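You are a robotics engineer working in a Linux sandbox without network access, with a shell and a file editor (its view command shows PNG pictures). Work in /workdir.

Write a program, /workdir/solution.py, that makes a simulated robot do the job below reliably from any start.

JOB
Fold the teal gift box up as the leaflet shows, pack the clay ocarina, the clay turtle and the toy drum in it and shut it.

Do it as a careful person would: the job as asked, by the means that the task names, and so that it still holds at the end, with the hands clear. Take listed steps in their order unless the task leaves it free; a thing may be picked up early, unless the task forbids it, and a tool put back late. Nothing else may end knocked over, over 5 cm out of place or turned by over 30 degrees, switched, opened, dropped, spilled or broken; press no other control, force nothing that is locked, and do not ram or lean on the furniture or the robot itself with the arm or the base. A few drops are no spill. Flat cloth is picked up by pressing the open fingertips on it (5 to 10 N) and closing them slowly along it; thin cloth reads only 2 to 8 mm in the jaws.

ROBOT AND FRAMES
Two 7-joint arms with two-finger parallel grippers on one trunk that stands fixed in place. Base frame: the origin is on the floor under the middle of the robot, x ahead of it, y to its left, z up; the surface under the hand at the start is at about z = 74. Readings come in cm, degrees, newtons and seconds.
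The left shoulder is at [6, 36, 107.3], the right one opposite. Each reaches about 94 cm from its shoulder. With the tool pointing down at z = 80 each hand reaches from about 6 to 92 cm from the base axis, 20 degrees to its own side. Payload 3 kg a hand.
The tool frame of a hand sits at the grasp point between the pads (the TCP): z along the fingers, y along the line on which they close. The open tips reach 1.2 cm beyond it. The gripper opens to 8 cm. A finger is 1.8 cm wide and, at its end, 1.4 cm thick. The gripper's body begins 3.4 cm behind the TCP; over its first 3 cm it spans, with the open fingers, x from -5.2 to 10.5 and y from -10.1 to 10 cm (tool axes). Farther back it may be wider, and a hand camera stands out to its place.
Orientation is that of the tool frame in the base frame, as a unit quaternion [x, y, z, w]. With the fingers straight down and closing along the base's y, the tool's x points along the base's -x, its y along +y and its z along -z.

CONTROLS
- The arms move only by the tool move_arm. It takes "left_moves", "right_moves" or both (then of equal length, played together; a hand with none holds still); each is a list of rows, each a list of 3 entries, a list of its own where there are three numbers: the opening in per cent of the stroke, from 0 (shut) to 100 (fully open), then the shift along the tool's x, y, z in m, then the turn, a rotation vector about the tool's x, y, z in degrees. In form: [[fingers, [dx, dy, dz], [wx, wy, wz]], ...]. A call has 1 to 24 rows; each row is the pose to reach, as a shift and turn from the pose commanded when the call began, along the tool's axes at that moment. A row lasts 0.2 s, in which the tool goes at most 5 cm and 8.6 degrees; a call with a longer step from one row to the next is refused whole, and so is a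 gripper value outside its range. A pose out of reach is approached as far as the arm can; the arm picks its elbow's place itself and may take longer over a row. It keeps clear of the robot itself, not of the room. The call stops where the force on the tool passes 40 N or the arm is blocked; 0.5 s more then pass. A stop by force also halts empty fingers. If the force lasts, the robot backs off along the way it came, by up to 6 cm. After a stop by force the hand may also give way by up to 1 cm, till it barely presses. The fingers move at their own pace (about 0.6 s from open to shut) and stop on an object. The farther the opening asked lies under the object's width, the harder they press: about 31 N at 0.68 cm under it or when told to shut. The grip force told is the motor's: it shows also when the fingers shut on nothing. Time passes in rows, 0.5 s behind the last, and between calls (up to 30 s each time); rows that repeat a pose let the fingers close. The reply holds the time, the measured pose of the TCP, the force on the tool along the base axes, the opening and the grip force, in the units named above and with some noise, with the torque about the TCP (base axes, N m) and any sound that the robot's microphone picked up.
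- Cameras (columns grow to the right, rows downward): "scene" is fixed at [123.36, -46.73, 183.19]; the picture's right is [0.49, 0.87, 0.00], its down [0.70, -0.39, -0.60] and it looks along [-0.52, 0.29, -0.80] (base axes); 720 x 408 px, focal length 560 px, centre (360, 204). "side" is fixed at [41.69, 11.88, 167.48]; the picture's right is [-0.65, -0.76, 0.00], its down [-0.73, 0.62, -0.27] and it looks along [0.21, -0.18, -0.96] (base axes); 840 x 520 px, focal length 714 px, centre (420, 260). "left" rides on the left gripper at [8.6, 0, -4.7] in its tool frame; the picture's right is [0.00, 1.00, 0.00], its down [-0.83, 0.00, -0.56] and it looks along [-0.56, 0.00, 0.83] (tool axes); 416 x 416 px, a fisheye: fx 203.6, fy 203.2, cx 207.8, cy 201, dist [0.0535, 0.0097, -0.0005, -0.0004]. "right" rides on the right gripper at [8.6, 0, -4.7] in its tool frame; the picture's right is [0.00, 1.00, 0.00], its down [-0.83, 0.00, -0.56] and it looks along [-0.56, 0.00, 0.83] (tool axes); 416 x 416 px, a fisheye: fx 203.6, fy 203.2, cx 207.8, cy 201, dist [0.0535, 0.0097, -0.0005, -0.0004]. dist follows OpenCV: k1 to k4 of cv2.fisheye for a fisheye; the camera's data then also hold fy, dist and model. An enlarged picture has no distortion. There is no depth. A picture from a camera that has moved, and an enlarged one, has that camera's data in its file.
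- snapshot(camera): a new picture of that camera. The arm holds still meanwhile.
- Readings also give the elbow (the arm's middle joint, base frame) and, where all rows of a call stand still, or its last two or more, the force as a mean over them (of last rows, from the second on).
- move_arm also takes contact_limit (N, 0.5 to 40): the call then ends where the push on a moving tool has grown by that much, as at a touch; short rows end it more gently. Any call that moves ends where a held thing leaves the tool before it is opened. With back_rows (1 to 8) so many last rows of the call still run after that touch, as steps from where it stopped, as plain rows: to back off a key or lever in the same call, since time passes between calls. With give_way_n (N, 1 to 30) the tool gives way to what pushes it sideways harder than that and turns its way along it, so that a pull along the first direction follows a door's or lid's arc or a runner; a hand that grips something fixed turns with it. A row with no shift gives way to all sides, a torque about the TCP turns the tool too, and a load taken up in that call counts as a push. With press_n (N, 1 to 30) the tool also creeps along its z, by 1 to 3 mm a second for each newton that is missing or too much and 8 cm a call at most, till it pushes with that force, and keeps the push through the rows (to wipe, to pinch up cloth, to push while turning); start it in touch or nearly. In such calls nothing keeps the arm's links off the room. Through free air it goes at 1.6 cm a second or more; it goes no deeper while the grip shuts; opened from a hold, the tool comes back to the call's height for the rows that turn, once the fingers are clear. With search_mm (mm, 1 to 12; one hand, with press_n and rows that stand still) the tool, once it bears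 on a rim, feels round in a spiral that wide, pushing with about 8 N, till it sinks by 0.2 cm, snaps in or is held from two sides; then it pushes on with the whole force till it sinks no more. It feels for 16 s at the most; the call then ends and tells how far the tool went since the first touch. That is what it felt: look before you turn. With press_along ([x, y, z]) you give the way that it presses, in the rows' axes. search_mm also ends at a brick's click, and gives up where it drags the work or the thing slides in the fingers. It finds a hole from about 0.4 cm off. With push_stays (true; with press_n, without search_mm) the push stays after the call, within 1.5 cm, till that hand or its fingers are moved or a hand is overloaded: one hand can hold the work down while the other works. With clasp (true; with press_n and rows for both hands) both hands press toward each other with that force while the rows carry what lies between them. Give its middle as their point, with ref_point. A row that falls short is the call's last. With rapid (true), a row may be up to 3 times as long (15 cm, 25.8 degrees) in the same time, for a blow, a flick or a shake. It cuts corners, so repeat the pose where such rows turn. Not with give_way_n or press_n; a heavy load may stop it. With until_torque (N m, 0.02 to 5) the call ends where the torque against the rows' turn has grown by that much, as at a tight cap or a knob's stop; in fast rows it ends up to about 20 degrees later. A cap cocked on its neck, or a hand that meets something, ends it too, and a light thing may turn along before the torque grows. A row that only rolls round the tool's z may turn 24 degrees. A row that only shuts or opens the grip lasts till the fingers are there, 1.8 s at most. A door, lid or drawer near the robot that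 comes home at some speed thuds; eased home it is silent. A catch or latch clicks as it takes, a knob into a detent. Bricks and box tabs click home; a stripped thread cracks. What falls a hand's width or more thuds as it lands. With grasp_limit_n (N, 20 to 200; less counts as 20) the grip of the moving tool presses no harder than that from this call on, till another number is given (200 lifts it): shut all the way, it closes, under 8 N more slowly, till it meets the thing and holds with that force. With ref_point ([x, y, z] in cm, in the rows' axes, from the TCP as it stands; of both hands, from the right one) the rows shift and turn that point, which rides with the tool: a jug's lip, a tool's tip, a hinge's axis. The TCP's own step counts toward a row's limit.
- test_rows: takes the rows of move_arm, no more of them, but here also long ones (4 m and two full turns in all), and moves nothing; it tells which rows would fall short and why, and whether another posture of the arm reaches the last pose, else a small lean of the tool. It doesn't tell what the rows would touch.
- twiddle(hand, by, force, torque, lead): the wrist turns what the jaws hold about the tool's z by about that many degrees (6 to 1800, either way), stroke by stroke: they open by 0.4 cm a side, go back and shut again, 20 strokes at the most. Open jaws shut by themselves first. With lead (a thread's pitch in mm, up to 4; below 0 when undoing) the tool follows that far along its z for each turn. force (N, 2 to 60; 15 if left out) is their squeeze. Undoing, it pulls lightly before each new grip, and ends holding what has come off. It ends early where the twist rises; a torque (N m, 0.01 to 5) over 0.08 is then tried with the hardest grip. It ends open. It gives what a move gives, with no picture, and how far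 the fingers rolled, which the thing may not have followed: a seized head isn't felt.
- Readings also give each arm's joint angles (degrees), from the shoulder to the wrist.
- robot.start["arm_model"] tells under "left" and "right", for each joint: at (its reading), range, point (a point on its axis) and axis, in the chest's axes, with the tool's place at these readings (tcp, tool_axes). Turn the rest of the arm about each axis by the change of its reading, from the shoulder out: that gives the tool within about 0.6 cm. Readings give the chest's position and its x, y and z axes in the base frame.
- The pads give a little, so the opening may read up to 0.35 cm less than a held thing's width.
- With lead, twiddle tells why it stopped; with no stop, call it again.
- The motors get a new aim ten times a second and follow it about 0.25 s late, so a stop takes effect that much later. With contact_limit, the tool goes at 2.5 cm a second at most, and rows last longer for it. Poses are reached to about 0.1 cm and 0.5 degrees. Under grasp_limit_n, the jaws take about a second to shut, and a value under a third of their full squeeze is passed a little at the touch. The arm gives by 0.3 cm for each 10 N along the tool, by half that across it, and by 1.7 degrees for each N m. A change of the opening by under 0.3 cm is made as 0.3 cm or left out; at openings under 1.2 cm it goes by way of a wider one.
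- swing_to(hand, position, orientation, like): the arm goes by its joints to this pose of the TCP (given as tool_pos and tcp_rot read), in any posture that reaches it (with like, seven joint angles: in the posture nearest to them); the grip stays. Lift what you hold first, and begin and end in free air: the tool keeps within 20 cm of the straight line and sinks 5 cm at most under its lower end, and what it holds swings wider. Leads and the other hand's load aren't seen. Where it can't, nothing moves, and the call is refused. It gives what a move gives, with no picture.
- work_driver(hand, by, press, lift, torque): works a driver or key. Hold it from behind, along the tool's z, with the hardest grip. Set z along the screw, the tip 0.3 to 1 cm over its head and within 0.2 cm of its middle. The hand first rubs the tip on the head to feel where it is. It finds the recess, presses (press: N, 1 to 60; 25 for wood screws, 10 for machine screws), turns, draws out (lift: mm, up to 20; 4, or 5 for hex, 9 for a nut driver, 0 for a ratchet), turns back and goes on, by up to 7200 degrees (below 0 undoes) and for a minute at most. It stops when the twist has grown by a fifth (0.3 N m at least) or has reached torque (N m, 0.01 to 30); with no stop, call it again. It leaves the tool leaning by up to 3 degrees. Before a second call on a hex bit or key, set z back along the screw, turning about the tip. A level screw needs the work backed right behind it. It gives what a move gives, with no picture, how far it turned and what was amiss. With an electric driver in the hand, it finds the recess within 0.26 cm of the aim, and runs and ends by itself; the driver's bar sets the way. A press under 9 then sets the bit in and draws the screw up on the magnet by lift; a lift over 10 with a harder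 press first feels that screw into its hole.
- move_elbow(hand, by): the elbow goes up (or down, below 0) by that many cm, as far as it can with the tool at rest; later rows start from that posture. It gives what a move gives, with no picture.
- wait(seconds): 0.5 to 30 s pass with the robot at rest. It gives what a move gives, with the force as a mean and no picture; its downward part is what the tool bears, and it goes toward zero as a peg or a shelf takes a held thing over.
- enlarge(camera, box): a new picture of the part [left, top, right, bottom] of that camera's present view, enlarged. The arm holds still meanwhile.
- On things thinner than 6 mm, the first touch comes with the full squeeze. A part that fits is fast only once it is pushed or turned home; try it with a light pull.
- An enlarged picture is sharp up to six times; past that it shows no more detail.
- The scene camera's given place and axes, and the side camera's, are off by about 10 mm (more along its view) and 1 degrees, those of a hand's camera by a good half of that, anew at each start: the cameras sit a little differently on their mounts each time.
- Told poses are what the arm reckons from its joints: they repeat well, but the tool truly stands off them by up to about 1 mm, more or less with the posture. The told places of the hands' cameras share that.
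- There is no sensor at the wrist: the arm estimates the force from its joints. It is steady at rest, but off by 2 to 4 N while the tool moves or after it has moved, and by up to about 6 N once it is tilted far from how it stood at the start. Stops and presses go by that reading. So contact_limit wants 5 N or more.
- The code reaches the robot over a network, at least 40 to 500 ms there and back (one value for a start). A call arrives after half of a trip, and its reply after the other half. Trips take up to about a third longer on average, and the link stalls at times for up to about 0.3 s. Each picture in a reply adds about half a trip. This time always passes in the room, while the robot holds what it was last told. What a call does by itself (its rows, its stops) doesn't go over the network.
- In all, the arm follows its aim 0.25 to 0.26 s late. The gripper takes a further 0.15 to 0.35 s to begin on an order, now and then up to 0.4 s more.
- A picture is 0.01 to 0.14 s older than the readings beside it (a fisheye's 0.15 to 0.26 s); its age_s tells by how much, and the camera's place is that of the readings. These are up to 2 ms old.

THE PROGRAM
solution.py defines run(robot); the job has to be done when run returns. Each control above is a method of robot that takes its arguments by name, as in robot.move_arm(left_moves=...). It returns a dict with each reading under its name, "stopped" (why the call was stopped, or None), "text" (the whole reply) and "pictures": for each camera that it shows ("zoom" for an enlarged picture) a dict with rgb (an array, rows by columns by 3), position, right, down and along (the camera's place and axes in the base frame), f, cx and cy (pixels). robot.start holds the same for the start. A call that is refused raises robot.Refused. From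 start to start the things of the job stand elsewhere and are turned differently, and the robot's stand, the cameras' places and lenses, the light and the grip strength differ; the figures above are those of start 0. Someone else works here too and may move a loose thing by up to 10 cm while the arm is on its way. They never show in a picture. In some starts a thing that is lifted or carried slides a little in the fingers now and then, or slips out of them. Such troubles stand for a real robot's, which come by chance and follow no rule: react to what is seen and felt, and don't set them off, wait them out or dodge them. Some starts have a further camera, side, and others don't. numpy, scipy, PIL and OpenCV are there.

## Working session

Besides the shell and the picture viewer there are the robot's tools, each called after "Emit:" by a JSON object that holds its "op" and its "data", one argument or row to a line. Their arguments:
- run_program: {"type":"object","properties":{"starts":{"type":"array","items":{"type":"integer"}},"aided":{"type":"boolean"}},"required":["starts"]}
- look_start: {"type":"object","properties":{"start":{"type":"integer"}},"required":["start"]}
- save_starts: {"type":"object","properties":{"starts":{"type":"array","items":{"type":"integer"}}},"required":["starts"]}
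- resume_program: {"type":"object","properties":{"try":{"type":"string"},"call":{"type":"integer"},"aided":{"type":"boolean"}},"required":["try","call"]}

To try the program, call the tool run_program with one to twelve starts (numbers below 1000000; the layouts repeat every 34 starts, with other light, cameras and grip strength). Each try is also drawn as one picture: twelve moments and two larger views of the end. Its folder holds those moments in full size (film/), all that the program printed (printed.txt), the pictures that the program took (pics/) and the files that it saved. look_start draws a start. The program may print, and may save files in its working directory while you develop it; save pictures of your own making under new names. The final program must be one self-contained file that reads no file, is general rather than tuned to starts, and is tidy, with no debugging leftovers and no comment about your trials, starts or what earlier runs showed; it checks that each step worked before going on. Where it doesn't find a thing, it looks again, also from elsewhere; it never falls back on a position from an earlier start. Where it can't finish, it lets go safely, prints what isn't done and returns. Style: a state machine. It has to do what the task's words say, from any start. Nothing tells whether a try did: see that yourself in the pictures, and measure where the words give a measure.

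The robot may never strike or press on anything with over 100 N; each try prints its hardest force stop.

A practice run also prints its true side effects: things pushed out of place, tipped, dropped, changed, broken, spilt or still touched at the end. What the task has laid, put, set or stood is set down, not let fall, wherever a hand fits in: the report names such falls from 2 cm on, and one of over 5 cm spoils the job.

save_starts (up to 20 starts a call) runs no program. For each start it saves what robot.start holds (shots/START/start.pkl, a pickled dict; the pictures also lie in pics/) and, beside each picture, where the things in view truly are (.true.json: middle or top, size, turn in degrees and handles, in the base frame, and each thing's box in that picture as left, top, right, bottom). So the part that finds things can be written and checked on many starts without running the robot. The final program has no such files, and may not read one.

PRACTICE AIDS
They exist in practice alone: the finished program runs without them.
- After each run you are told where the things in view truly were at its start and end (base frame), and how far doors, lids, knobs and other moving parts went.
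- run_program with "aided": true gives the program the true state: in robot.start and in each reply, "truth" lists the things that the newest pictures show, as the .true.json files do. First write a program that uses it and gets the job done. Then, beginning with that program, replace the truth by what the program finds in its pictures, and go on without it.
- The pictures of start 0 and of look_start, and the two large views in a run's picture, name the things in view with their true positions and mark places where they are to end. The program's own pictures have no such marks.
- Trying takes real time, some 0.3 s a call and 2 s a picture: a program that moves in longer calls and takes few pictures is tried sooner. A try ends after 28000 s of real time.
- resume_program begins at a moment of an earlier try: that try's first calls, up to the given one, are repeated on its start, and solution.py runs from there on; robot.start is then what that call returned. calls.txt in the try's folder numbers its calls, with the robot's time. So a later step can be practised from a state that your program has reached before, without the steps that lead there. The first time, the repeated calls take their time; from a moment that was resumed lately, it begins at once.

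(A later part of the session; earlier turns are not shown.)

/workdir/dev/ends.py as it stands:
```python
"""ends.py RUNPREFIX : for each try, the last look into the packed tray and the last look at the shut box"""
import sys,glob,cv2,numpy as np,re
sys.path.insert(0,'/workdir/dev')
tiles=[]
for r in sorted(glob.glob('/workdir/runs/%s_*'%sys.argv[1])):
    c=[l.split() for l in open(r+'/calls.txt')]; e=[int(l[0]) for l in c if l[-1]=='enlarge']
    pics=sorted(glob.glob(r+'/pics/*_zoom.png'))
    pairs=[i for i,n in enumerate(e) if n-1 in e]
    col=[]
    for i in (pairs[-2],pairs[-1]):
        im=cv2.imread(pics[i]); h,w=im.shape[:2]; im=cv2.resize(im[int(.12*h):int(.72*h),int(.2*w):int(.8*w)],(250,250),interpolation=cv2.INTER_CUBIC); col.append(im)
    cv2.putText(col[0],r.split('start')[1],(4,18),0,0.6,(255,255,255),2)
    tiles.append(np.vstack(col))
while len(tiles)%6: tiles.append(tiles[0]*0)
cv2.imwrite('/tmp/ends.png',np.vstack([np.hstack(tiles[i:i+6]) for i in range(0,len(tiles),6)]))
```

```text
truly, at the start (base frame, cm): teal gift box middle [67.9, -8.4, 74.1], turned 81.0 degrees; clay ocarina middle [89.1, 12.5, 75.1], turned 118.0 degrees; teal gift box inside top [67.7, -8.4, 74.3], turned 81.0 degrees; clay turtle middle [66.8, 12.0, 75.1], turned -58.0 degrees; toy drum middle [51.6, 13.0, 75.1], turned 153.0 degrees; leaflet middle [62.4, 29.2, 87.3], turned -4.0 degrees; teal gift box left back ear middle [56.8, -17.1, 74.1], turned to 0.0 degrees (shut 90.0, open 0.0); teal gift box left side middle [66.3, -18.5, 74.1], turned to -0.0 degrees (shut 90.0, open 0.0); teal gift box right lid wing middle [50.2, 3.5, 74.1], turned to 0.0 degrees (shut 90.0, open 0.0); teal gift box left lid wing middle [47.5, -14.5, 74.1], turned to 0.0 degrees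 (shut 90.0, open 0.0); teal gift box left front ear middle [76.0, -20.0, 74.1], turned to -0.0 degrees (shut 90.0, open 0.0); teal gift box right back ear middle [59.9, 3.1, 74.1], turned to 0.0 degrees (shut 90.0, open 0.0); teal gift box back wall middle [58.3, -7.0, 74.1], turned to -0.0 degrees (shut 90.0, open 0.0); teal gift box lid flap middle [40.5, -4.2, 74.1], turned to 0.0 degrees (shut 90.0, open 0.0); teal gift box lid middle [49.2, -5.6, 74.1], turned to 0.0 degrees (shut 90.0, open 0.0); teal gift box front wall middle [77.5, -9.9, 74.1], turned to -0.0 degrees (shut 90.0, open 0.0)
truly, at the end (base frame, cm): teal gift box middle [59.6, -2.4, 74.1], turned 89.0 degrees; clay ocarina middle [58.0, -5.1, 75.4], turned -173.0 degrees; teal gift box inside top [59.4, -2.4, 74.3], turned 89.0 degrees; clay turtle middle [58.2, 0.3, 75.4], turned -68.0 degrees; toy drum middle [62.4, -1.9, 75.4], turned -110.0 degrees; leaflet middle [62.4, 29.2, 87.3], turned -4.0 degrees; teal gift box left lid wing middle [59.1, -9.5, 77.1], turned to 91.2 degrees (shut 90.0, open 0.0); teal gift box right lid wing middle [59.2, 4.8, 77.1], turned to 91.3 degrees (shut 90.0, open 0.0); teal gift box left side middle [59.5, -10.0, 76.7], turned to 90.6 degrees (shut 90.0, open 0.0); teal gift box right side middle [59.7, 5.3, 76.7], turned to 89.6 degrees (shut 90.0, open 0.0); teal gift box lid middle [58.9, -2.4, 79.0], turned to 94.4 degrees (shut 90.0, open 0.0); teal gift box right back ear middle [52.8, 2.5, 76.7], turned to 89.7 degrees (shut 90.0, open 0.0); teal gift box left back ear middle [52.7, -7.1, 76.7], turned to 89.5 degrees (shut 90.0, open 0.0); teal gift box wall top middle [66.5, -2.4, 79.3], turned to 83.6 degrees (shut 90.0, open 0.0); teal gift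 box left front ear middle [66.4, -7.1, 76.7], turned to 89.6 degrees (shut 90.0, open 0.0); teal gift box right front ear middle [66.5, 2.3, 76.7], turned to 89.6 degrees (shut 90.0, open 0.0)
truly, parts that move: teal gift box left back ear turns from 90 (shut) to 0 (open) degrees: 0 at the start, -47.9 to 163.2 on the way, 89.5 at the end; teal gift box left side turns from 90 (shut) to 0 (open) degrees: -0 at the start, -0 to 152.7 on the way, 90.6 at the end; teal gift box right lid wing turns from 90 (shut) to 0 (open) degrees: 0 at the start, 0 to 171.8 on the way, 91.3 at the end; teal gift box left lid wing turns from 90 (shut) to 0 (open) degrees: 0 at the start, 0 to 171.3 on the way, 91.2 at the end; teal gift box left front ear turns from 90 (shut) to 0 (open) degrees: -0 at the start, -47.9 to 162.2 on the way, 89.6 at the end; teal gift box right back ear turns from 90 (shut) to 0 (open) degrees: 0 at the start, -39.4 to 159 on the way, 89.7 at the end; teal gift box back wall turns from 90 (shut) to 0 (open) degrees: -0 at the start, -0.2 to 90.5 on the way, 87.7 at the end; teal gift box lid flap turns from 90 (shut) to 0 (open) degrees: 0 at the start, 0 to 111.2 on the way, 85.3 at the end
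The box is folded, packed and shut.

start 293: the program ran to its end; ended at 877 s after 421 calls; force stops 0; side effects: none; picture: runs/145_start293/film.png
truly, at the start (base frame, cm): teal gift box middle [59.7, -3.4, 74.1], turned 96.0 degrees; clay ocarina middle [77.4, 12.1, 75.1], turned -88.0 degrees; teal gift box inside top [59.6, -3.5, 74.3], turned 96.0 degrees; clay turtle middle [66.6, 15.2, 75.1], turned 84.0 degrees; toy drum middle [46.2, 11.9, 75.1], turned -163.0 degrees; teal gift box left back ear middle [51.1, -14.6, 74.1], turned to 0.0 degrees (shut 90.0, open 0.0); teal gift box left side middle [60.8, -13.6, 74.1], turned to -0.0 degrees (shut 90.0, open 0.0); teal gift box left lid wing middle [41.5, -14.5, 74.1], turned to 0.0 degrees (shut 90.0, open 0.0); teal gift box back wall middle [50.1, -4.4, 74.1], turned to -0.0 degrees (shut 90.0, open 0.0); teal gift box lid middle [40.9, -5.4, 74.1], turned to -0.0 degrees (shut 90.0, open 0.0); teal gift box left front ear middle [70.5, -12.6, 74.1], turned to -0.0 degrees (shut 90.0, open 0.0); teal gift box lid flap middle [32.2, -6.3, 74.1], turned to -0.0 degrees (shut 90.0, open 0.0); teal gift box right back ear middle [49.1, 5.7, 74.1], turned to 0.0 degrees (shut 90.0, open 0.0); teal gift box front wall middle [69.4, -2.4, 74.1], turned to -0.0 degrees (shut 90.0, open 0.0); teal gift box right lid wing middle [39.7, 3.7, 74.1], turned to 0.0 degrees (shut 90.0, open 0.0); leaflet middle [68.9, 33.4, 87.3], turned -4.0 degrees
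truly, at the end (base frame, cm): teal gift box middle [59.6, -2.4, 74.1], turned 89.0 degrees; clay ocarina middle [58.2, -5.7, 75.4], turned -92.0 degrees; teal gift box inside top [59.4, -2.4, 74.3], turned 89.0 degrees; clay turtle middle [58.1, 1.1, 75.4], turned 90.0 degrees; toy drum middle [62.9, -2.3, 75.4], turned -36.0 degrees; teal gift box left lid wing middle [59.0, -9.5, 77.1], turned to 91.3 degrees (shut 90.0, open 0.0); teal gift box right lid wing middle [59.2, 4.8, 77.1], turned to 90.7 degrees (shut 90.0, open 0.0); teal gift box left side middle [59.5, -10.0, 76.7], turned to 90.6 degrees (shut 90.0, open 0.0); teal gift box right side middle [59.7, 5.2, 76.7], turned to 90.2 degrees (shut 90.0, open 0.0); teal gift box lid middle [58.9, -2.4, 79.1], turned to 93.8 degrees (shut 90.0, open 0.0); teal gift box wall top middle [66.4, -2.5, 79.3], turned to 88.5 degrees (shut 90.0, open 0.0); teal gift box left back ear middle [52.7, -7.1, 76.7], turned to 89.5 degrees (shut 90.0, open 0.0); teal gift box right back ear middle [52.8, 2.5, 76.7], turned to 89.5 degrees (shut 90.0, open 0.0); teal gift box left front ear middle [66.3, -7.2, 76.7], turned to 89.6 degrees (shut 90.0, open 0.0); teal gift box right front ear middle [66.5, 2.2, 76.7], turned to 89.6 degrees (shut 90.0, open 0.0); leaflet middle [68.9, 33.4, 87.3], turned -4.0 degrees
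truly, parts that move: teal gift box left back ear turns from 90 (shut) to 0 (open) degrees: 0 at the start, -46.9 to 162.4 on the way, 89.5 at the end; teal gift box left side turns from 90 (shut) to 0 (open) degrees: -0 at the start, -0 to 152.5 on the way, 90.6 at the end; teal gift box left lid wing turns from 90 (shut) to 0 (open) degrees: 0 at the start, 0 to 171.1 on the way, 91.3 at the end; teal gift box back wall turns from 90 (shut) to 0 (open) degrees: -0 at the start, -0.5 to 90.5 on the way, 86.5 at the end; teal gift box lid turns from 90 (shut) to 0 (open) degrees: -0 at the start, -0.7 to 93.8 on the way, 93.8 at the end; teal gift box left front ear turns from 90 (shut) to 0 (open) degrees: -0 at the start, -46.9 to 161.1 on the way, 89.6 at the end; teal gift box lid flap turns from 90 (shut) to 0 (open) degrees: -0 at the start, -0.1 to 98.8 on the way, 85.9 at the end; teal gift box right back ear turns from 90 (shut) to 0 (open) degrees: 0 at the start, -44.9 to 162.2 on the way, 89.5 at the end
The box is folded, packed and shut.

start 294: the program ran to its end; ended at 939 s after 400 calls; force stops 0; side effects: none; picture: runs/145_start294/film.png
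truly, at the start (base frame, cm): teal gift box middle [69.8, -14.3, 74.1], turned 92.0 degrees; clay ocarina middle [83.7, 5.3, 75.1], turned 147.0 degrees; teal gift box inside top [69.7, -14.3, 74.3], turned 92.0 degrees; clay turtle middle [61.6, 4.7, 75.1], turned 1.0 degrees; toy drum middle [44.4, 2.0, 75.1], turned 168.0 degrees; teal gift box left back ear middle [60.4, -24.8, 74.1], turned to 0.0 degrees (shut 90.0, open 0.0); leaflet middle [55.9, 23.6, 87.3], turned -2.0 degrees; teal gift box left side middle [70.1, -24.5, 74.1], turned to -0.0 degrees (shut 90.0, open 0.0); teal gift box back wall middle [60.1, -14.6, 74.1], turned to -0.0 degrees (shut 90.0, open 0.0); teal gift box left lid wing middle [50.8, -24.0, 74.1], turned to 0.0 degrees (shut 90.0, open 0.0); teal gift box lid middle [50.9, -14.8, 74.1], turned to 0.0 degrees (shut 90.0, open 0.0); teal gift box left front ear middle [79.8, -24.3, 74.1], turned to -0.0 degrees (shut 90.0, open 0.0); teal gift box front wall middle [79.6, -14.1, 74.1], turned to -0.0 degrees (shut 90.0, open 0.0); teal gift box right back ear middle [59.9, -4.4, 74.1], turned to 0.0 degrees (shut 90.0, open 0.0); teal gift box right side middle [69.6, -4.1, 74.1], turned to -0.0 degrees (shut 90.0, open 0.0); teal gift box wall top middle [82.4, -14.0, 74.1], turned to -0.0 degrees (shut 90.0, open 0.0)
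truly, at the end (base frame, cm): teal gift box middle [57.1, -7.4, 74.1], turned 89.0 degrees; clay ocarina middle [55.2, -10.3, 75.4], turned -121.0 degrees; teal gift box inside top [56.9, -7.4, 74.3], turned 89.0 degrees; clay turtle middle [55.3, -5.1, 75.4], turned -95.0 degrees; toy drum middle [59.8, -7.2, 75.4], turned -65.0 degrees; leaflet middle [55.9, 23.6, 87.3], turned -2.0 degrees; teal gift box right lid wing middle [56.7, -0.2, 77.2], turned to 91.5 degrees (shut 90.0, open 0.0); teal gift box left lid wing middle [56.5, -14.5, 77.2], turned to 92.1 degrees (shut 90.0, open 0.0); teal gift box right side middle [57.2, 0.2, 76.7], turned to 90.5 degrees (shut 90.0, open 0.0); teal gift box left side middle [57.0, -15.0, 76.7], turned to 90.2 degrees (shut 90.0, open 0.0); teal gift box lid middle [56.3, -7.4, 79.1], turned to 93.8 degrees (shut 90.0, open 0.0); teal gift box right back ear middle [50.3, -2.5, 76.7], turned to 89.5 degrees (shut 90.0, open 0.0); teal gift box left back ear middle [50.1, -12.1, 76.7], turned to 89.5 degrees (shut 90.0, open 0.0); teal gift box wall top middle [63.9, -7.5, 79.3], turned to 86.0 degrees (shut 90.0, open 0.0); teal gift box left front ear middle [63.8, -12.2, 76.7], turned to 89.6 degrees (shut 90.0, open 0.0); teal gift box right front ear middle [64.0, -2.8, 76.7], turned to 89.6 degrees (shut 90.0, open 0.0)
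truly, parts that move: teal gift box left back ear turns from 90 (shut) to 0 (open) degrees: 0 at the start, -39.6 to 160.6 on the way, 89.5 at the end; teal gift box left side turns from 90 (shut) to 0 (open) degrees: -0 at the start, -0 to 150.4 on the way, 90.2 at the end; teal gift box back wall turns from 90 (shut) to 0 (open) degrees: -0 at the start, -0.2 to 90.5 on the way, 86.5 at the end; teal gift box left lid wing turns from 90 (shut) to 0 (open) degrees: 0 at the start, 0 to 171.9 on the way, 92.1 at the end; teal gift box lid turns from 90 (shut) to 0 (open) degrees: 0 at the start, -0.8 to 93.8 on the way, 93.8 at the end; teal gift box left front ear turns from 90 (shut) to 0 (open) degrees: -0 at the start, -39.7 to 159.9 on the way, 89.6 at the end; teal gift box front wall turns from 90 (shut) to 0 (open) degrees: -0 at the start, -0 to 90.5 on the way, 89.5 at the end; teal gift box right back ear turns from 90 (shut) to 0 (open) degrees: 0 at the start, -37.2 to 158 on the way, 89.5 at the end
The box is folded, packed and shut.

start 295: the program ran to its end; ended at 804 s after 385 calls; force stops 0; side effects: gift ocarina was dropped, not set down; clay ocarina was let fall 4 cm into its place; picture: runs/145_start295/film.png
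truly, at the start (base frame, cm): teal gift box middle [60.0, -13.6, 74.1], turned 121.0 degrees; clay ocarina middle [81.3, 0.6, 75.1], turned -41.0 degrees; teal gift box inside top [59.8, -13.7, 74.3], turned 121.0 degrees; clay turtle middle [63.1, 11.8, 75.1], turned -59.0 degrees; toy drum middle [40.8, 0.9, 75.1], turned -107.0 degrees; leaflet middle [55.4, 28.1, 87.3], turned -4.0 degrees; teal gift box left back ear middle [57.0, -27.3, 74.1], turned to 0.0 degrees (shut 90.0, open 0.0); teal gift box left lid wing middle [48.3, -31.4, 74.1], turned to 0.0 degrees (shut 90.0, open 0.0); teal gift box back wall middle [51.7, -18.6, 74.1], turned to -0.0 degrees (shut 90.0, open 0.0); teal gift box lid middle [43.8, -23.4, 74.1], turned to -0.0 degrees (shut 90.0, open 0.0); teal gift box left side middle [65.3, -22.3, 74.1], turned to 0.0 degrees (shut 90.0, open 0.0); teal gift box lid flap middle [36.3, -27.9, 74.1], turned to 0.0 degrees (shut 90.0, open 0.0); teal gift box right lid wing middle [38.8, -15.8, 74.1], turned to 0.0 degrees (shut 90.0, open 0.0); teal gift box right back ear middle [46.4, -9.9, 74.1], turned to 0.0 degrees (shut 90.0, open 0.0); teal gift box right side middle [54.7, -4.9, 74.1], turned to -0.0 degrees (shut 90.0, open 0.0); teal gift box left front ear middle [73.6, -17.3, 74.1], turned to -0.0 degrees (shut 90.0, open 0.0)
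truly, at the end (base frame, cm): teal gift box middle [58.5, -4.4, 74.1], turned 89.0 degrees; clay ocarina middle [59.2, -2.9, 75.4], turned -88.0 degrees; teal gift box inside top [58.3, -4.4, 74.3], turned 89.0 degrees; clay turtle middle [54.6, -5.6, 75.4], turned -170.0 degrees; toy drum middle [60.2, -8.3, 75.4], turned -9.0 degrees; leaflet middle [55.4, 28.1, 87.3], turned -4.0 degrees; teal gift box right lid wing middle [58.2, 2.8, 77.1], turned to 91.1 degrees (shut 90.0, open 0.0); teal gift box left lid wing middle [58.0, -11.6, 77.1], turned to 91.3 degrees (shut 90.0, open 0.0); teal gift box right side middle [58.6, 3.2, 76.7], turned to 90.6 degrees (shut 90.0, open 0.0); teal gift box left side middle [58.4, -12.1, 76.7], turned to 89.5 degrees (shut 90.0, open 0.0); teal gift box lid middle [57.8, -4.4, 79.1], turned to 94.0 degrees (shut 90.0, open 0.0); teal gift box right back ear middle [51.7, 0.5, 76.7], turned to 89.5 degrees (shut 90.0, open 0.0); teal gift box left back ear middle [51.6, -9.1, 76.7], turned to 89.5 degrees (shut 90.0, open 0.0); teal gift box wall top middle [65.4, -4.5, 79.3], turned to 84.1 degrees (shut 90.0, open 0.0); teal gift box left front ear middle [65.3, -9.3, 76.7], turned to 89.6 degrees (shut 90.0, open 0.0); teal gift box right front ear middle [65.4, 0.2, 76.7], turned to 89.6 degrees (shut 90.0, open 0.0)
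truly, parts that move: teal gift box left back ear turns from 90 (shut) to 0 (open) degrees: 0 at the start, -43.3 to 163.3 on the way, 89.5 at the end; teal gift box left lid wing turns from 90 (shut) to 0 (open) degrees: 0 at the start, 0 to 171.7 on the way, 91.3 at the end; teal gift box back wall turns from 90 (shut) to 0 (open) degrees: -0 at the start, -0.3 to 90.5 on the way, 86.5 at the end; teal gift box lid turns from 90 (shut) to 0 (open) degrees: -0 at the start, -1.4 to 94 on the way, 94 at the end; teal gift box left side turns from 90 (shut) to 0 (open) degrees: 0 at the start, 0 to 151.5 on the way, 89.5 at the end; teal gift box lid flap turns from 90 (shut) to 0 (open) degrees: 0 at the start, 0 to 110.8 on the way, 85.8 at the end; teal gift box right lid wing turns from 90 (shut) to 0 (open) degrees: 0 at the start, 0 to 171 on the way, 91.1 at the end; teal gift box right back ear turns from 90 (shut) to 0 (open) degrees: 0 at the start, -39.6 to 164.2 on the way, 89.5 at the end
Trouble with pack: the left hand fell short of its pose
The box is folded, packed and shut.
```

```bash
cd /workdir; python3 dev/ends.py 145; wc -l src/*.py; cmp solution.py dev/final_v6.py; ls runs | tail -20
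```

```text
   51 src/a_head.py
  247 src/b_arms.py
   93 src/c_box.py
  256 src/d_eyes.py
  176 src/e_plan.py
  518 src/f_steps.py
  386 src/g_job.py
 1727 total
137_start279
138_start279
139_start277
140_start278
141_start247
142_start268
143_start247
144_start279
145_start284
145_start285
145_start286
145_start287
145_start288
145_start289
145_start290
145_start291
145_start292
145_start293
145_start294
145_start295
```

View /tmp/ends.png

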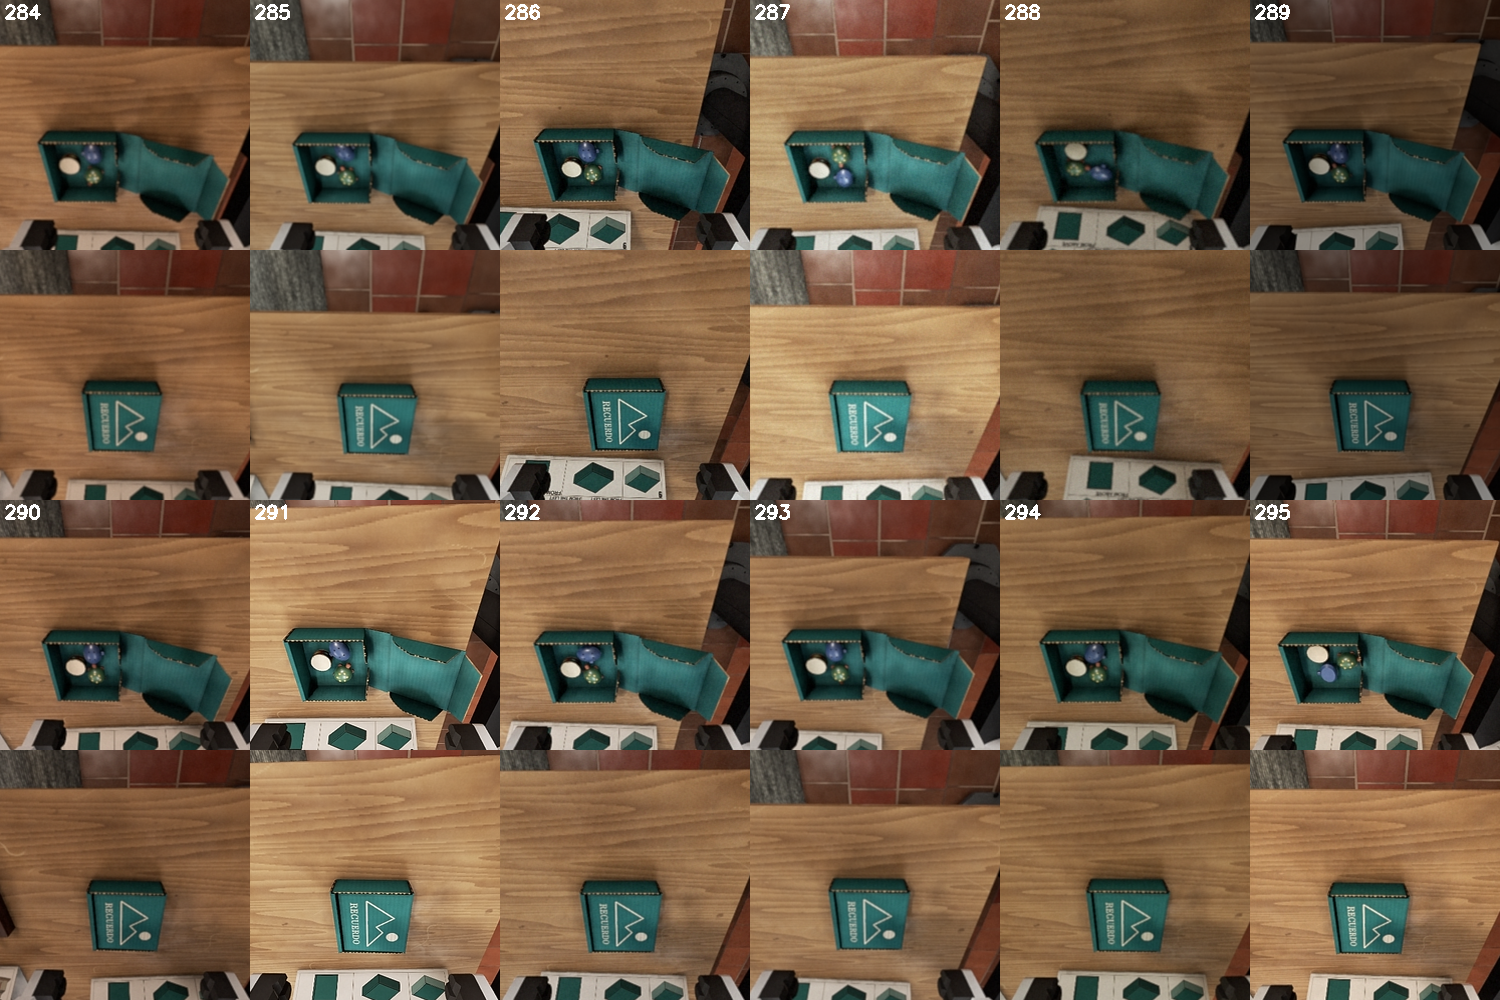

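```bash
cd /workdir; cat src/a_head.py src/b_arms.py src/c_box.py
```

```text
"""Fold the teal gift box, pack three toys in it and shut it.

Lengths are in cm, angles in degrees. Box work is described in the box's own frame:
U across the box toward the robot's left, Y from the front wall toward the lid, Z up from the table.
"""
import re
from collections import Counter, namedtuple
from contextlib import suppress
from functools import partial

import cv2
import numpy as np
from scipy.ndimage import binary_fill_holes, map_coordinates
from scipy.spatial.transform import Rotation

HANDS = ('left', 'right')
SIDE = {'left': 1, 'right': -1}
OTHER = {'left': 'right', 'right': 'left'}
TABLE = 74.0
LEAFLET_LEAN = 0.5      # the leaflet leans away to the left by at least this much for each cm of height


def vec(*values):
    return np.array(values, float)


def sind(angle):
    return np.sin(np.radians(angle))


def cosd(angle):
    return np.cos(np.radians(angle))


def unit(angle):
    return vec(cosd(angle), sind(angle))


def lack(have, want):
    return max(0.0, want - have)


def steps(start, end, size):
    """Values from just after start up to end, at most size apart."""
    return np.linspace(start, end, int(np.ceil(abs(end - start) / size - 1e-6)) + 1)[1:]


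class Failed(Exception):
    """A step did not go as planned; the state machine looks again and decides."""


# ---------------------------------------------------------------- arms

TIP = 1.25              # fingertips beyond the TCP
FINGER = 1.25           # from a finger's pad to its back
HALF_WIDTH = 0.9        # half a finger's width
GRASP_LEVEL = 0.45      # fingertips over the floor when they take a toy
WRIST = 21.0            # wrist above the TCP, along the tool
REACH, FULL_REACH = 69.6, 71.7      # from the shoulder to the forearm's end: with ease, and at the most
ELBOW_ROOM = 28.5       # nearer to the trunk than this, two hands get in each other's way
FOREARM_ROOM = 13.5     # from the middle of the forearm's end to anything beside it
SHOULDER = {'left': vec(6, 36, 107.3), 'right': vec(6, -36, 107.3)}
MID_HEADING = {'left': 95.0, 'right': 230.0}    # middle of each wrist's travel
ELBOWS_UP = {'left': 15.0, 'right': 22.0}       # third joint, for elbows that stand up and only a little out
ELBOWS_OUT = {'left': 45.0, 'right': 42.0}      # the same, for forearms that keep apart close to the trunk
ELBOW_IN = {'left': -26.0}                      # the same, for an elbow that keeps off the leaflet's top
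DOWN = np.diag([1.0, -1.0, -1.0])

Pose = namedtuple('Pose', 'place axes opening')


def attitude(head, lean, roll):
    """Upright axes turned to a heading, leaned toward it and rolled toward its left."""
    return Rotation.from_euler('ZXY', [head, -roll, lean], degrees=True).as_matrix()


def hand_angles(hand, axes):
    """Heading (within the wrist's travel), lean and roll of a tool orientation."""
    head, roll, lean = Rotation.from_matrix(axes @ DOWN).as_euler('ZXY', degrees=True)
    return vec((head - MID_HEADING[hand] + 180) % 360 + MID_HEADING[hand] - 180, lean, -roll)


def twist(hand, pose):
    """How far the last joint stands from the middle of its travel in that pose, with the elbow up."""
    x, y, _ = pose.place - WRIST * pose.axes[:, 2] - SHOULDER[hand]
    return abs(hand_angles(hand, pose.axes)[0] - np.degrees(np.arctan2(y, x)) - 180 + 45 * SIDE[hand])


def forearm_end(hand, pose):
    """The forearm ends beside the wrist, toward the shoulder."""
    along = pose.axes[:, 2]
    wrist = pose.place - WRIST * along
    toward = np.cross(np.cross(along, SHOULDER[hand] - wrist), along)
    return wrist + 8.8 * toward / np.linalg.norm(toward)


def stretch(hand, pose):
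    """Distance from the shoulder to the forearm's end in that pose."""
    return np.linalg.norm(forearm_end(hand, pose) - SHOULDER[hand])


def within_reach(hand, pose):
    """That pose, drawn toward the shoulder as far as need be."""
    toward = SHOULDER[hand] - pose.place
    return pose._replace(place=pose.place + lack(REACH, stretch(hand, pose)) * toward / np.linalg.norm(toward))


def safe_drop(z):
    """How far the TCP may sink in one row from that height, so that a thing in its way is not struck hard."""
    return max(0.85, (z - TABLE - 8) / 2)


class Frame:
    """A frame on the table. With mirror set its first axis is flipped."""

    def __init__(self, x, y, yaw=0.0, mirror=False, z=TABLE):
        self.origin, self.mirror = vec(x, y, z), mirror
        self.axes = attitude(yaw, 0, 0) @ np.diag([-1.0 if mirror else 1.0, 1.0, 1.0])

    def world(self, points):
        return self.origin + np.asarray(points, float) @ self.axes.T

    def local(self, points):
        return (np.asarray(points, float) - self.origin) @ self.axes

    def pose(self, point, head, lean=0.0, roll=0.0, opening=0.0, ahead=0.0, aside=0.0):
        """The pose that puts one spot of the fingertips' plane at point.

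        The camera side of the hand faces head. The spot lies ahead (toward head) and aside
        (toward head + 90) of the middle between the tips.
        """
        turn = self.axes @ attitude(head, lean, roll)
        x, z = turn[:, 0], -turn[:, 2]
        return Pose(self.world(point) - turn @ vec(ahead, aside, -TIP), np.c_[x, np.cross(z, x), z], opening)


class Arms:
    """Moves the hands through poses given in the base frame and keeps the latest readings."""

    def __init__(self, robot):
        self.robot = robot
        self.reply = robot.start
        self.aim = {hand: self.measured(hand) for hand in HANDS}
        self.stale = set()      # hands whose aim was last taken from a reading under load
        self.clicks = 0
        self.upset = False

    def measured(self, hand):
        axes = Rotation.from_quat(self.reply[hand + '_tcp_rot']).as_matrix()
        return Pose(vec(*self.reply[hand + '_tool_pos']), axes, min(8.0, self.opening(hand)))

    def opening(self, hand):
        return self.reply[hand + '_opening']

    def grips(self, hand):
        return self.opening(hand) > self.aim[hand].opening + 0.1 and self.reply[hand + '_grasp_force'] > 5

    def holds_toy(self, hand):
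        return self.grips(hand) and self.aim[hand].opening == 0 and self.opening(hand) > 2.5

    def force(self, hand):
        return vec(*self.reply[hand + '_contact_force'])

    def tips(self, hand):
        pose = self.measured(hand)
        return pose.place + TIP * pose.axes[:, 2]

    def shifted(self, hand, shift, opening=None):
        aim = self.aim[hand]
        return Pose(aim.place + shift, aim.axes, aim.opening if opening is None else opening)

    def raised(self, hand, by, opening=None):
        return self.shifted(hand, vec(0, 0, by), opening)

    def between(self, hand, start, end):
        return self._rows({hand: [end]}, 2, 15, {hand: start})[hand]

    def _rows(self, ways, step, turn, starts):
        """Cuts the ways into short rows, the same number for each hand."""
        rows = {hand: [] for hand in ways}
        last = dict(starts)
        for index in range(len(next(iter(ways.values())))):
            legs = {}
            for hand, way in ways.items():
                legs[hand] = [np.r_[pose.place, hand_angles(hand, pose.axes), pose.opening]
                              for pose in (last[hand], way[index])]
                last[hand] = way[index]
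            count = 1
            for a, b in legs.values():
                dh, dl, dr = np.abs(b - a)[3:6]
                angle = np.sqrt(dh ** 2 + dl ** 2 + dr ** 2 + 2 * dh * dl * sind(max(abs(a[5]), abs(b[5]))))
                count = max(count, int(np.ceil(max(np.linalg.norm((b - a)[:3]) / step, angle / turn) - 1e-6)))
            share = 0.0
            while share < 1 - 1e-6:
                share = min(1.0, share + 1 / count,
                            *[share + safe_drop(a[2] + (b[2] - a[2]) * share) / (a[2] - b[2])
                              for a, b in legs.values() if b[2] < a[2]])
                for hand, (a, b) in legs.items():
                    v = a + (b - a) * share
                    rows[hand].append(Pose(v[:3], attitude(*v[3:6]) @ DOWN, v[6]))
        return rows

    def _send(self, rows, leeway, options):
        """One call of move_arm; the aims follow what the robot then holds."""
        moves = {}
        for hand, poses in rows.items():
            place, axes, _ = self.aim[hand]
            moves[hand + '_moves'] = [
                [float(np.clip(pose.opening * 12.5, 0, 100)), ((pose.place - place) @ axes / 100).tolist(),
                 np.degrees(Rotation.from_matrix(axes.T @ pose.axes).as_rotvec()).tolist()] for pose in poses]
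        self.reply = self.robot.move_arm(**moves, **options)
        self.clicks += sum(line.count('click') for line in self.reply['text'].splitlines() if line.startswith('heard'))
        stop = self.reply['stopped'] or ''
        let_slip = re.search(r'row (\d+).*left the tool', stop)
        gentle = 'press_n' in options or 'as much' in stop or let_slip
        trouble = stop if stop and not gentle else None
        for hand, poses in rows.items():
            goal, now = poses[-1], self.measured(hand)
            short = hand + ' hand out of reach' in self.reply['text']
            off = np.linalg.norm(goal.place - now.place)
            turned = np.degrees(Rotation.from_matrix(goal.axes.T @ now.axes).magnitude())
            if stop or gentle or short:
                self.aim[hand] = Pose(now.place, goal.axes if gentle and turned < 1.7 else now.axes, goal.opening)
                self.stale.add(hand)
                if short and not stop and off > leeway:
                    trouble = 'the %s hand fell short of its pose' % hand
                continue
            free = np.linalg.norm(goal.place - self.aim[hand].place) > 1 and np.linalg.norm(self.force(hand)) < 4.5
            if free and (hand in self.stale or off > 0.25 or turned > 0.9):
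                goal = Pose(now.place, now.axes if turned > 0.9 else goal.axes, goal.opening)
                self.stale.discard(hand)
            self.aim[hand] = goal
        if trouble:
            raise Failed(trouble)
        if let_slip:    # card slides out of the fingers in many a step; a lost toy shows in their opening
            rest = {hand: poses[int(let_slip.group(1)):] for hand, poses in rows.items()}
            return any(rest.values()) and self.move(rest, 4.9, 8.5, leeway, **options)
        return bool(stop)

    def move(self, ways, step=4.5, turn=8.0, leeway=0.7, **options):
        """Plays equally long lists of poses together; they may fall short by leeway. Tells whether a touch ended that."""
        rows = self._rows(ways, step, turn, self.aim)
        if len(next(iter(rows.values()))) <= 24:
            return self._send(rows, leeway, options)
        if self._send({hand: poses[:24] for hand, poses in rows.items()}, leeway, options):
            return True
        return self.move({hand: poses[24:] for hand, poses in rows.items()}, 4.9, 8.5, leeway, **options)

    def swing(self, hand, pose, like):
        self.reply = self.robot.swing_to(hand=hand, position=pose.place.tolist(), like=list(like),
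                                         orientation=Rotation.from_matrix(pose.axes).as_quat().tolist())
        self.aim[hand] = self.measured(hand)._replace(opening=self.aim[hand].opening)

    def set_elbows(self, rolls):
        """Brings the elbows, which wander, to that posture, where there is a way. The hands have to be in free air."""
        for hand, roll in rolls.items():
            angles = vec(*self.reply[hand + '_joint angles'])
            off = angles[2] - roll
            if abs(off) > 12:
                angles[[0, 2, 4]] += off, -off, -angles[4]
                with suppress(self.robot.Refused):
                    self.swing(hand, self.aim[hand], angles.tolist())

    def make_room(self, hand):
        """Close to the trunk, lowers an elbow that stands outward: that takes its forearm away from the other one."""
        _, pitch, roll, *_ = self.reply[hand + '_joint angles']
        if self.aim[hand].place[0] < 52 and pitch * sind(roll) > 2:
            self.reply = self.robot.move_elbow(hand=hand, by=-2.5)
            self.stale.add(hand)

    def unwind(self):
        """Swings an arm whose wrist has turned over up and back into the posture of the start."""
        for hand in HANDS:
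            angles = self.reply[hand + '_joint angles']
            if abs(angles[4]) > 120 or angles[5] < -15:
                (x, y, _), axes, opening = self.aim[hand]
                upright = attitude(hand_angles(hand, axes)[0], 0, 0) @ DOWN
                high = Pose(vec(np.clip(x, 45, 65), y + 6 * SIDE[hand], TABLE + 34), upright, opening)
                self.swing(hand, high, self.robot.start[hand + '_joint angles'])

    def go(self, hand, *poses, **options):
        return self.move({hand: poses}, **options)

    def touch(self, hand, goal, step=0.3):
        """Goes toward goal till the hand meets something."""
        return self.go(hand, goal, step=step, contact_limit=5)

    def press(self, hand, force, way=None, stay=False):
        """Presses straight down with that force, on the spot or along a way."""
        aim = self.aim[hand]
        self.go(hand, *way or [aim] * 4, press_n=force, push_stays=stay, press_along=(-aim.axes[2]).tolist())

    def grip(self, hand, pose, force):
        """Shuts the fingers in that pose and tells the width of what they hold."""
        self.go(hand, *[pose._replace(opening=0.0)] * 3, grasp_limit_n=force)
        return self.opening(hand)


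# ---------------------------------------------------------------- the card

SKIN = 0.15             # half the card's thickness
SIDE_AT, END_AT = 7.65, 7.16    # creases round the base, from its middle
WALL = 5.11             # height of the walls
INNER_EDGE = 17.72      # free edge of the inner wall in the flat blank
LID = 13.3
FLAP_AT, FLAP = 25.57, 4.3
WING_AT, WING = 7.19, 4.28

Panel = namedtuple('Panel', 'parent way at outline')


def whole(*half):
    """An outline that is symmetric about the box's middle line."""
    return [*half, *[(-u, y) for u, y in reversed(half)]]


def cut_blank():
    """The panels of the flat blank. Each hangs on its parent by a crease at that distance that way."""
    panels = {
        'base': Panel(None, 0, 0, whole((SIDE_AT, -END_AT), (SIDE_AT, END_AT))),
        'front wall': Panel('base', 270, END_AT, whole((7.8, -END_AT), (7.8, -12.27))),
        'wall top': Panel('front wall', 270, 12.27, whole((7.35, -12.27), (7.35, -12.95))),
        'inner wall': Panel('wall top', 270, 12.95, whole((7.35, -12.95), (7.02, -INNER_EDGE), (6.05, -INNER_EDGE),
                                                          (5.65, -18.02), (2.7, -18.02), (2.35, -INNER_EDGE))),
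        'back wall': Panel('base', 90, END_AT, whole((7.8, END_AT), (7.8, 12.27))),
        'lid': Panel('back wall', 90, 12.27, whole((WING_AT, 12.27), (WING_AT, FLAP_AT))),
        'flap': Panel('lid', 90, FLAP_AT, whole((6.72, FLAP_AT), (5.52, 29.89))),
    }
    wing = vec((WING_AT, 13), (8.3, 13.25), (9.45, 14.3), (10.6, 15.9), (11.47, 17.65), (11.47, 23.15), (WING_AT, 25))
    side = vec((SIDE_AT, -6.82), (12.75, -6.82), (12.75, 6.82), (SIDE_AT, 6.82))
    ear = vec((7.95, 6.82), (12.55, 6.82), (12.55, 10.7), (11.6, 12.65), (7.95, 12.7))
    for hand, s in SIDE.items():
        panels[hand + ' wing'] = Panel('lid', 90 - 90 * s, WING_AT, wing * (s, 1))
        panels[hand + ' side'] = Panel('base', 90 - 90 * s, SIDE_AT, side * (s, 1))
        panels[hand + ' back ear'] = Panel(hand + ' side', 90, 6.82, ear * (s, 1))
        panels[hand + ' front ear'] = Panel(hand + ' side', 270, 6.82, ear * (s, -1))
    return panels


PANELS = cut_blank()
CREASES = [name for name in PANELS if name != 'base']


def rim(outline, spacing):
    """Points along an outline, and the outward direction at each."""
    corners = vec(*outline)
    sense = np.sign(cv2.contourArea(corners.astype(np.float32), True))
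    points, outward = [], []
    for a, b in zip(corners, np.roll(corners, -1, 0)):
        length = np.linalg.norm(b - a)
        count = int(np.ceil(length / spacing))
        points += [a + (b - a) * (k + 0.5) / count for k in range(count)]
        outward += [vec(b[1] - a[1], a[0] - b[0]) * sense / length] * count
    return vec(*points), vec(*outward)


RIMS = {name: rim(panel.outline, 0.6) for name, panel in PANELS.items()}


class Box(Frame):
    """Where the box stands and how far each crease is folded."""

    def __init__(self, x, y, yaw, folds=None):
        super().__init__(x, y, yaw, mirror=sind(yaw) < 0)
        self.stand = vec(x, y, yaw)
        self.folds = {**dict.fromkeys(CREASES, 0.0), **(folds or {})}
        self.placed = {'base': (self.axes, self.world((0, 0, SKIN)))}
        for name in CREASES:
            parent, way, at, _ = PANELS[name]
            out, up, angle = vec(*unit(way), 0), vec(0, 0, 1), self.folds[name]
            turn = (np.eye(3) + (cosd(angle) - 1) * (np.outer(out, out) + np.outer(up, up))
                    + sind(angle) * (np.outer(up, out) - np.outer(out, up)))
            axes, origin = self.placed[parent]
            self.placed[name] = axes @ turn, origin + axes @ (out - turn @ out) * at

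    def refolded(self, folds):
        return Box(*self.stand, {**self.folds, **folds})

    def lid_slope(self):
        return self.folds['back wall'] + self.folds['lid']

    def face(self, name, points, eye=None):
        """Points of the flat blank where that panel has them now: on the face turned to the eye, if given."""
        axes, origin = self.placed[name]
        lift = 0.0 if eye is None else SKIN * np.sign((eye - origin) @ axes[:, 2])
        return origin + np.asarray(points, float) @ axes[:, :2].T + lift * axes[:, 2]

    def edges(self):
        return np.vstack([self.face(name, RIMS[name][0]) for name in PANELS])
```

```bash
cd /workdir; cat src/e_plan.py
```

```text
# ---------------------------------------------------------------- planning

PHASES = ('tray', 'lid', 'shut')


def outward(hand):
    """The heading, in the box's frame, that turns a hand's camera to its own side."""
    return 90 - 90 * SIDE[hand]


def roles(box):
    """The hand that works at the front wall and the one that works at the lid. The right one takes the far end."""
    return ('left', 'right') if box.mirror else ('right', 'left')


def flat_lid_holder(box, hand):
    """The pose that pins the flat lid. The right hand leans far back, since its arm passes the front wall."""
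    lean = 6 if hand == 'left' else 20
    return box.pose((2.8 * SIDE[hand], 16.5, 0.55 + HALF_WIDTH * sind(lean)), 90, lean, -12 * SIDE[hand])


def tray_holder(box, hand, y=-3.5):
    """The pose that holds the tray down by one finger on a side wall's top."""
    return box.pose((SIDE_AT * SIDE[hand], y, WALL + 0.45), 270, 20, 0, 8, aside=-4.62 * SIDE[hand])


def clearance(pose, points, load=0.0):
    """The least distance from the hand, and a toy of that radius in it, to any of the points."""
    if not len(points):
        return np.inf
    half = pose.opening / 2
    low = vec((-1, half, -1), (-1, half, -3.4), (-3, 0, -30), (-5.2, 0, -30), (-6, 0, -30), (-load, 0, -0.6))
    high = vec((1, half + 1.4, TIP), (1, half + 2.2, -1), (3, 10.2, -3.4), (10.5, 3, -3.4), (6, 6, -9), (load, load, 1.7))
    seen = (points - pose.place) @ pose.axes
    seen[:, 1] = np.abs(seen[:, 1])
    beyond = np.maximum(np.maximum(low[:, None] - seen, seen - high[:, None]), 0)[:6 if load else 5]
    return np.sqrt((beyond ** 2).sum(axis=2).min())


def toy_points(toys):
    """Points that fill the toys' bodies."""
    points = [toy.place + vec(*reach * KINDS[name].sizes[0] * unit(way), z) for name, toy in toys.items()
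              for way in range(0, 360, 30) for reach, z in ((1.1, 1.2), (0.6, 2.2))]
    return vec(*points).reshape(-1, 3)


def key_poses(box, phase):
    """The farthest-flung poses of a phase of the folding, and the stretch of the box that needs table under it."""
    front, lid = roles(box)
    f, l = SIDE[front], SIDE[lid]
    if phase == 'tray':
        poses = [(front, box.pose((0, -19.5, 0), outward(front))),
                 (front, box.pose((0, -16.5, 3.7), outward(front), 0, -17 * f)),
                 (lid, flat_lid_holder(box, lid)),
                 (lid, box.pose((0, 7.4, 5), 90, 32, 0, 8))]
        for hand, s in SIDE.items():
            poses += [(hand, box.pose((15 * s, 0, 0), 90)), (hand, box.pose((14.5 * s, 0, 1), outward(hand), 8)),
                      *[(hand, box.pose((5.4 * s, y, 2.6), outward(hand), 8, 0, 7)) for y in (-6.5, 6.5)]]
        return poses, (-13, 18)
    poses = [(front, tray_holder(box, front))]
    if phase == 'shut':
        return poses + [(front, box.pose((0, 12.5, 6), 90, 33, 0, 8)),
                        (lid, box.pose((3 * l, -4.5, 7.5), outward(lid), 8, -35 * l, 3)),
                        (lid, box.pose((3 * l, 27, 11), outward(lid), 8, 10 * l))], (-9, 10)
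    poses += [(lid, box.pose((4.4 * l, 32, 0), outward(lid))), (lid, box.pose((13.4 * l, 32.6, 4), outward(lid))),
              (lid, box.pose((4.4 * l, 29.7, 3.3), outward(lid), 0, 15 * l))]
    for hand, s in SIDE.items():
        poses += [(hand, box.pose((13.7 * s, 20.2, 0), 90)), (hand, box.pose((13.2 * s, 20.2, 1), outward(hand), 9)),
                  (hand, box.pose((14.9 * s, 20.2, 4), 90 - 40 * s)), (hand, box.pose((18 * s, 14, 16), outward(hand))),
                  (hand, box.pose((4.7 * s, 19.6, 0.4), outward(hand), 7, 0, 4))]
    return poses, (-9, 23.5)


class Siting:
    """Rates places for the box: in reach, on the table and clear of everything else.

    The box stands square to the robot. To be shut it needs its lid toward the robot, and turns by the right for that.
    """

    def __init__(self, box, phase, desk, toys):
        self.box, self.phase, self.desk, self.toys = box, phase, desk, toys
        self.yaw = 90 + 180 * (np.round((box.stand[2] - 90) / 180) - (box.mirror and phase == 'shut'))
        self.mirror = sind(self.yaw) < 0
        self.later = PHASES[PHASES.index(phase) + 1:len(PHASES) - self.mirror]
        self.rim = box.local(box.edges())
        self.toy_points = toy_points(toys)

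    def trouble(self, stand, phase):
        """By how many cm, in all, that stand falls short for the phase."""
        frame = Frame(*stand, self.mirror)
        poses, span = key_poses(frame, phase)
        corners = frame.world([(u, y, 0) for u in (-9.5, 9.5) for y in span])
        return (lack(corners[:, 0].min(), self.desk.near) + lack(corners[:, 1].min(), self.desk.right)
                + sum(lack(REACH, stretch(hand, pose)) for hand, pose in poses)
                + lack(min(pose.place[0] for _, pose in poses), ELBOW_ROOM)
                + lack(min(clearance(pose, self.desk.obstacles) for hand, pose in poses if hand == 'left'), 2)
                + 3 * lack(min(clearance(pose, self.toy_points) for _, pose in poses), 1))

    def shove(self, stand):
        """How far the card would push into the toys on its way to that stand."""
        worst = 0.0
        for share in np.linspace(0.2, 1, 5):
            rim = Frame(*self.box.stand + share * (stand - self.box.stand), self.mirror).world(self.rim)
            for name, toy in self.toys.items():
                gap = np.linalg.norm((rim - toy.place)[:, :2], axis=1).min()
                inside = cv2.pointPolygonTest(cv2.convexHull(rim[:, :2].astype(np.float32)), toy.place[:2], False) > 0
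                worst = max(worst, lack(-gap if inside else gap, KINDS[name].radius + 0.5))
        return worst

    def best(self):
        def cost(place):
            stand = vec(*place, self.yaw)
            return (self.trouble(stand, self.phase) + 0.3 * sum(self.trouble(stand, phase) for phase in self.later)
                    + 0.5 * self.shove(stand) + 0.01 * np.linalg.norm(place - self.box.stand[:2])
                    + 0.03 * lack(place[1] - self.desk.right, 13) + 0.1 * lack(place[1], -18) + 0.03 * lack(place[0], 52))

        place = min((vec(x, y) for x in range(42, 70, 4) for y in range(-28, 4, 4)), key=cost)
        for size in (2, 1, 0.5):
            place = min((place + size * vec(x, y) for x in (-1, 0, 1) for y in (-1, 0, 1)), key=cost)
        return vec(*place, self.yaw)


def within_wrist(hand, pose):
    return abs(hand_angles(hand, pose.axes)[0] - MID_HEADING[hand]) < 158


def grasps(name, toy, points):
    """For each hand, the best way to take the toy and its cost. Far toys are taken with the hand leaning back."""
    kind, spot = KINDS[name], Frame(*toy.place[:2], z=toy.place[2])
    best = {}
    for hand in HANDS:
        for head in toy.heading + np.arange(0, 360, 15):
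            for lean in range(0, -41, -8):
                for opening in (7.2, 5.8):
                    pose = spot.pose((0, 0, GRASP_LEVEL + 0.95 * sind(-lean)), head, lean, 0, opening)
                    pose = pose._replace(place=pose.place + vec(*unit(head), 0) * 0.6 * sind(-lean))
                    span = stretch(hand, pose)
                    cost = (1.5 * lack(REACH, span) + 20 * lack(FULL_REACH, span) - lean / 12 + 0.4 * (7.2 - opening)
                            + (kind.sizes[0] > kind.sizes[1]) * 4 * sind(head - toy.heading) ** 2
                            + 0.3 * (hand == 'right') + 0.3 * lack(148, twist(hand, pose)))
                    if within_wrist(hand, pose) and cost < best.get(hand, (np.inf,))[0]:
                        cost += 5 * lack(clearance(pose, points), 1.5)
                        cost += 3 * lack(np.linalg.norm(points - forearm_end(hand, pose), axis=1).min(), FOREARM_ROOM)
                        best[hand] = min(best.get(hand, (np.inf,)), (cost, pose), key=lambda option: option[0])
    return best


def stowed(name, toy, box, slack=0.0):
    """Whether the toy lies in the tray, clear of where the wings and the flap go."""
    u, y, _ = box.local(toy.place)
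    size = KINDS[name].sizes[0] - slack
    return abs(u) + size < 6.5 and -5.6 < y - size and y + size < 6.7


def slot(name, hand, box, others, points):
    """The best pose in which that hand can lay the toy in the tray, and its cost."""
    kind = KINDS[name]
    best = np.inf, None
    for u in kind.slot[0] + np.arange(-7, 7.1, 0.5):
        for y in kind.slot[1] + np.arange(-6, 6.1, 0.5):
            place = box.world((u, y, 0))
            if not stowed(name, Toy(place, 0), box, slack=-0.3):
                continue
            base = 0.2 * np.hypot(u - kind.slot[0], y - kind.slot[1]) + 5 * sum(
                lack(np.linalg.norm((place - toy.place)[:2]), kind.sizes[0] + KINDS[other].sizes[0] + 0.8)
                for other, toy in others.items())
            for head in range(0, 360, 90):
                pose = box.pose((u, y, 2 * SKIN + GRASP_LEVEL), head, 0, 0, 2 * kind.sizes[1] + 0.8)
                cost = (base + 3 * lack(REACH, stretch(hand, pose))
                        + 5 * lack(6.5 - abs(u), kind.radius if head % 180 == 0 else 0))
                if within_wrist(hand, pose) and cost < best[0]:
                    cost += 5 * lack(clearance(pose._replace(place=pose.place + vec(0, 0, 1)), points), 0.6)
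                    best = min(best, (cost, pose), key=lambda option: option[0])
    return best
```

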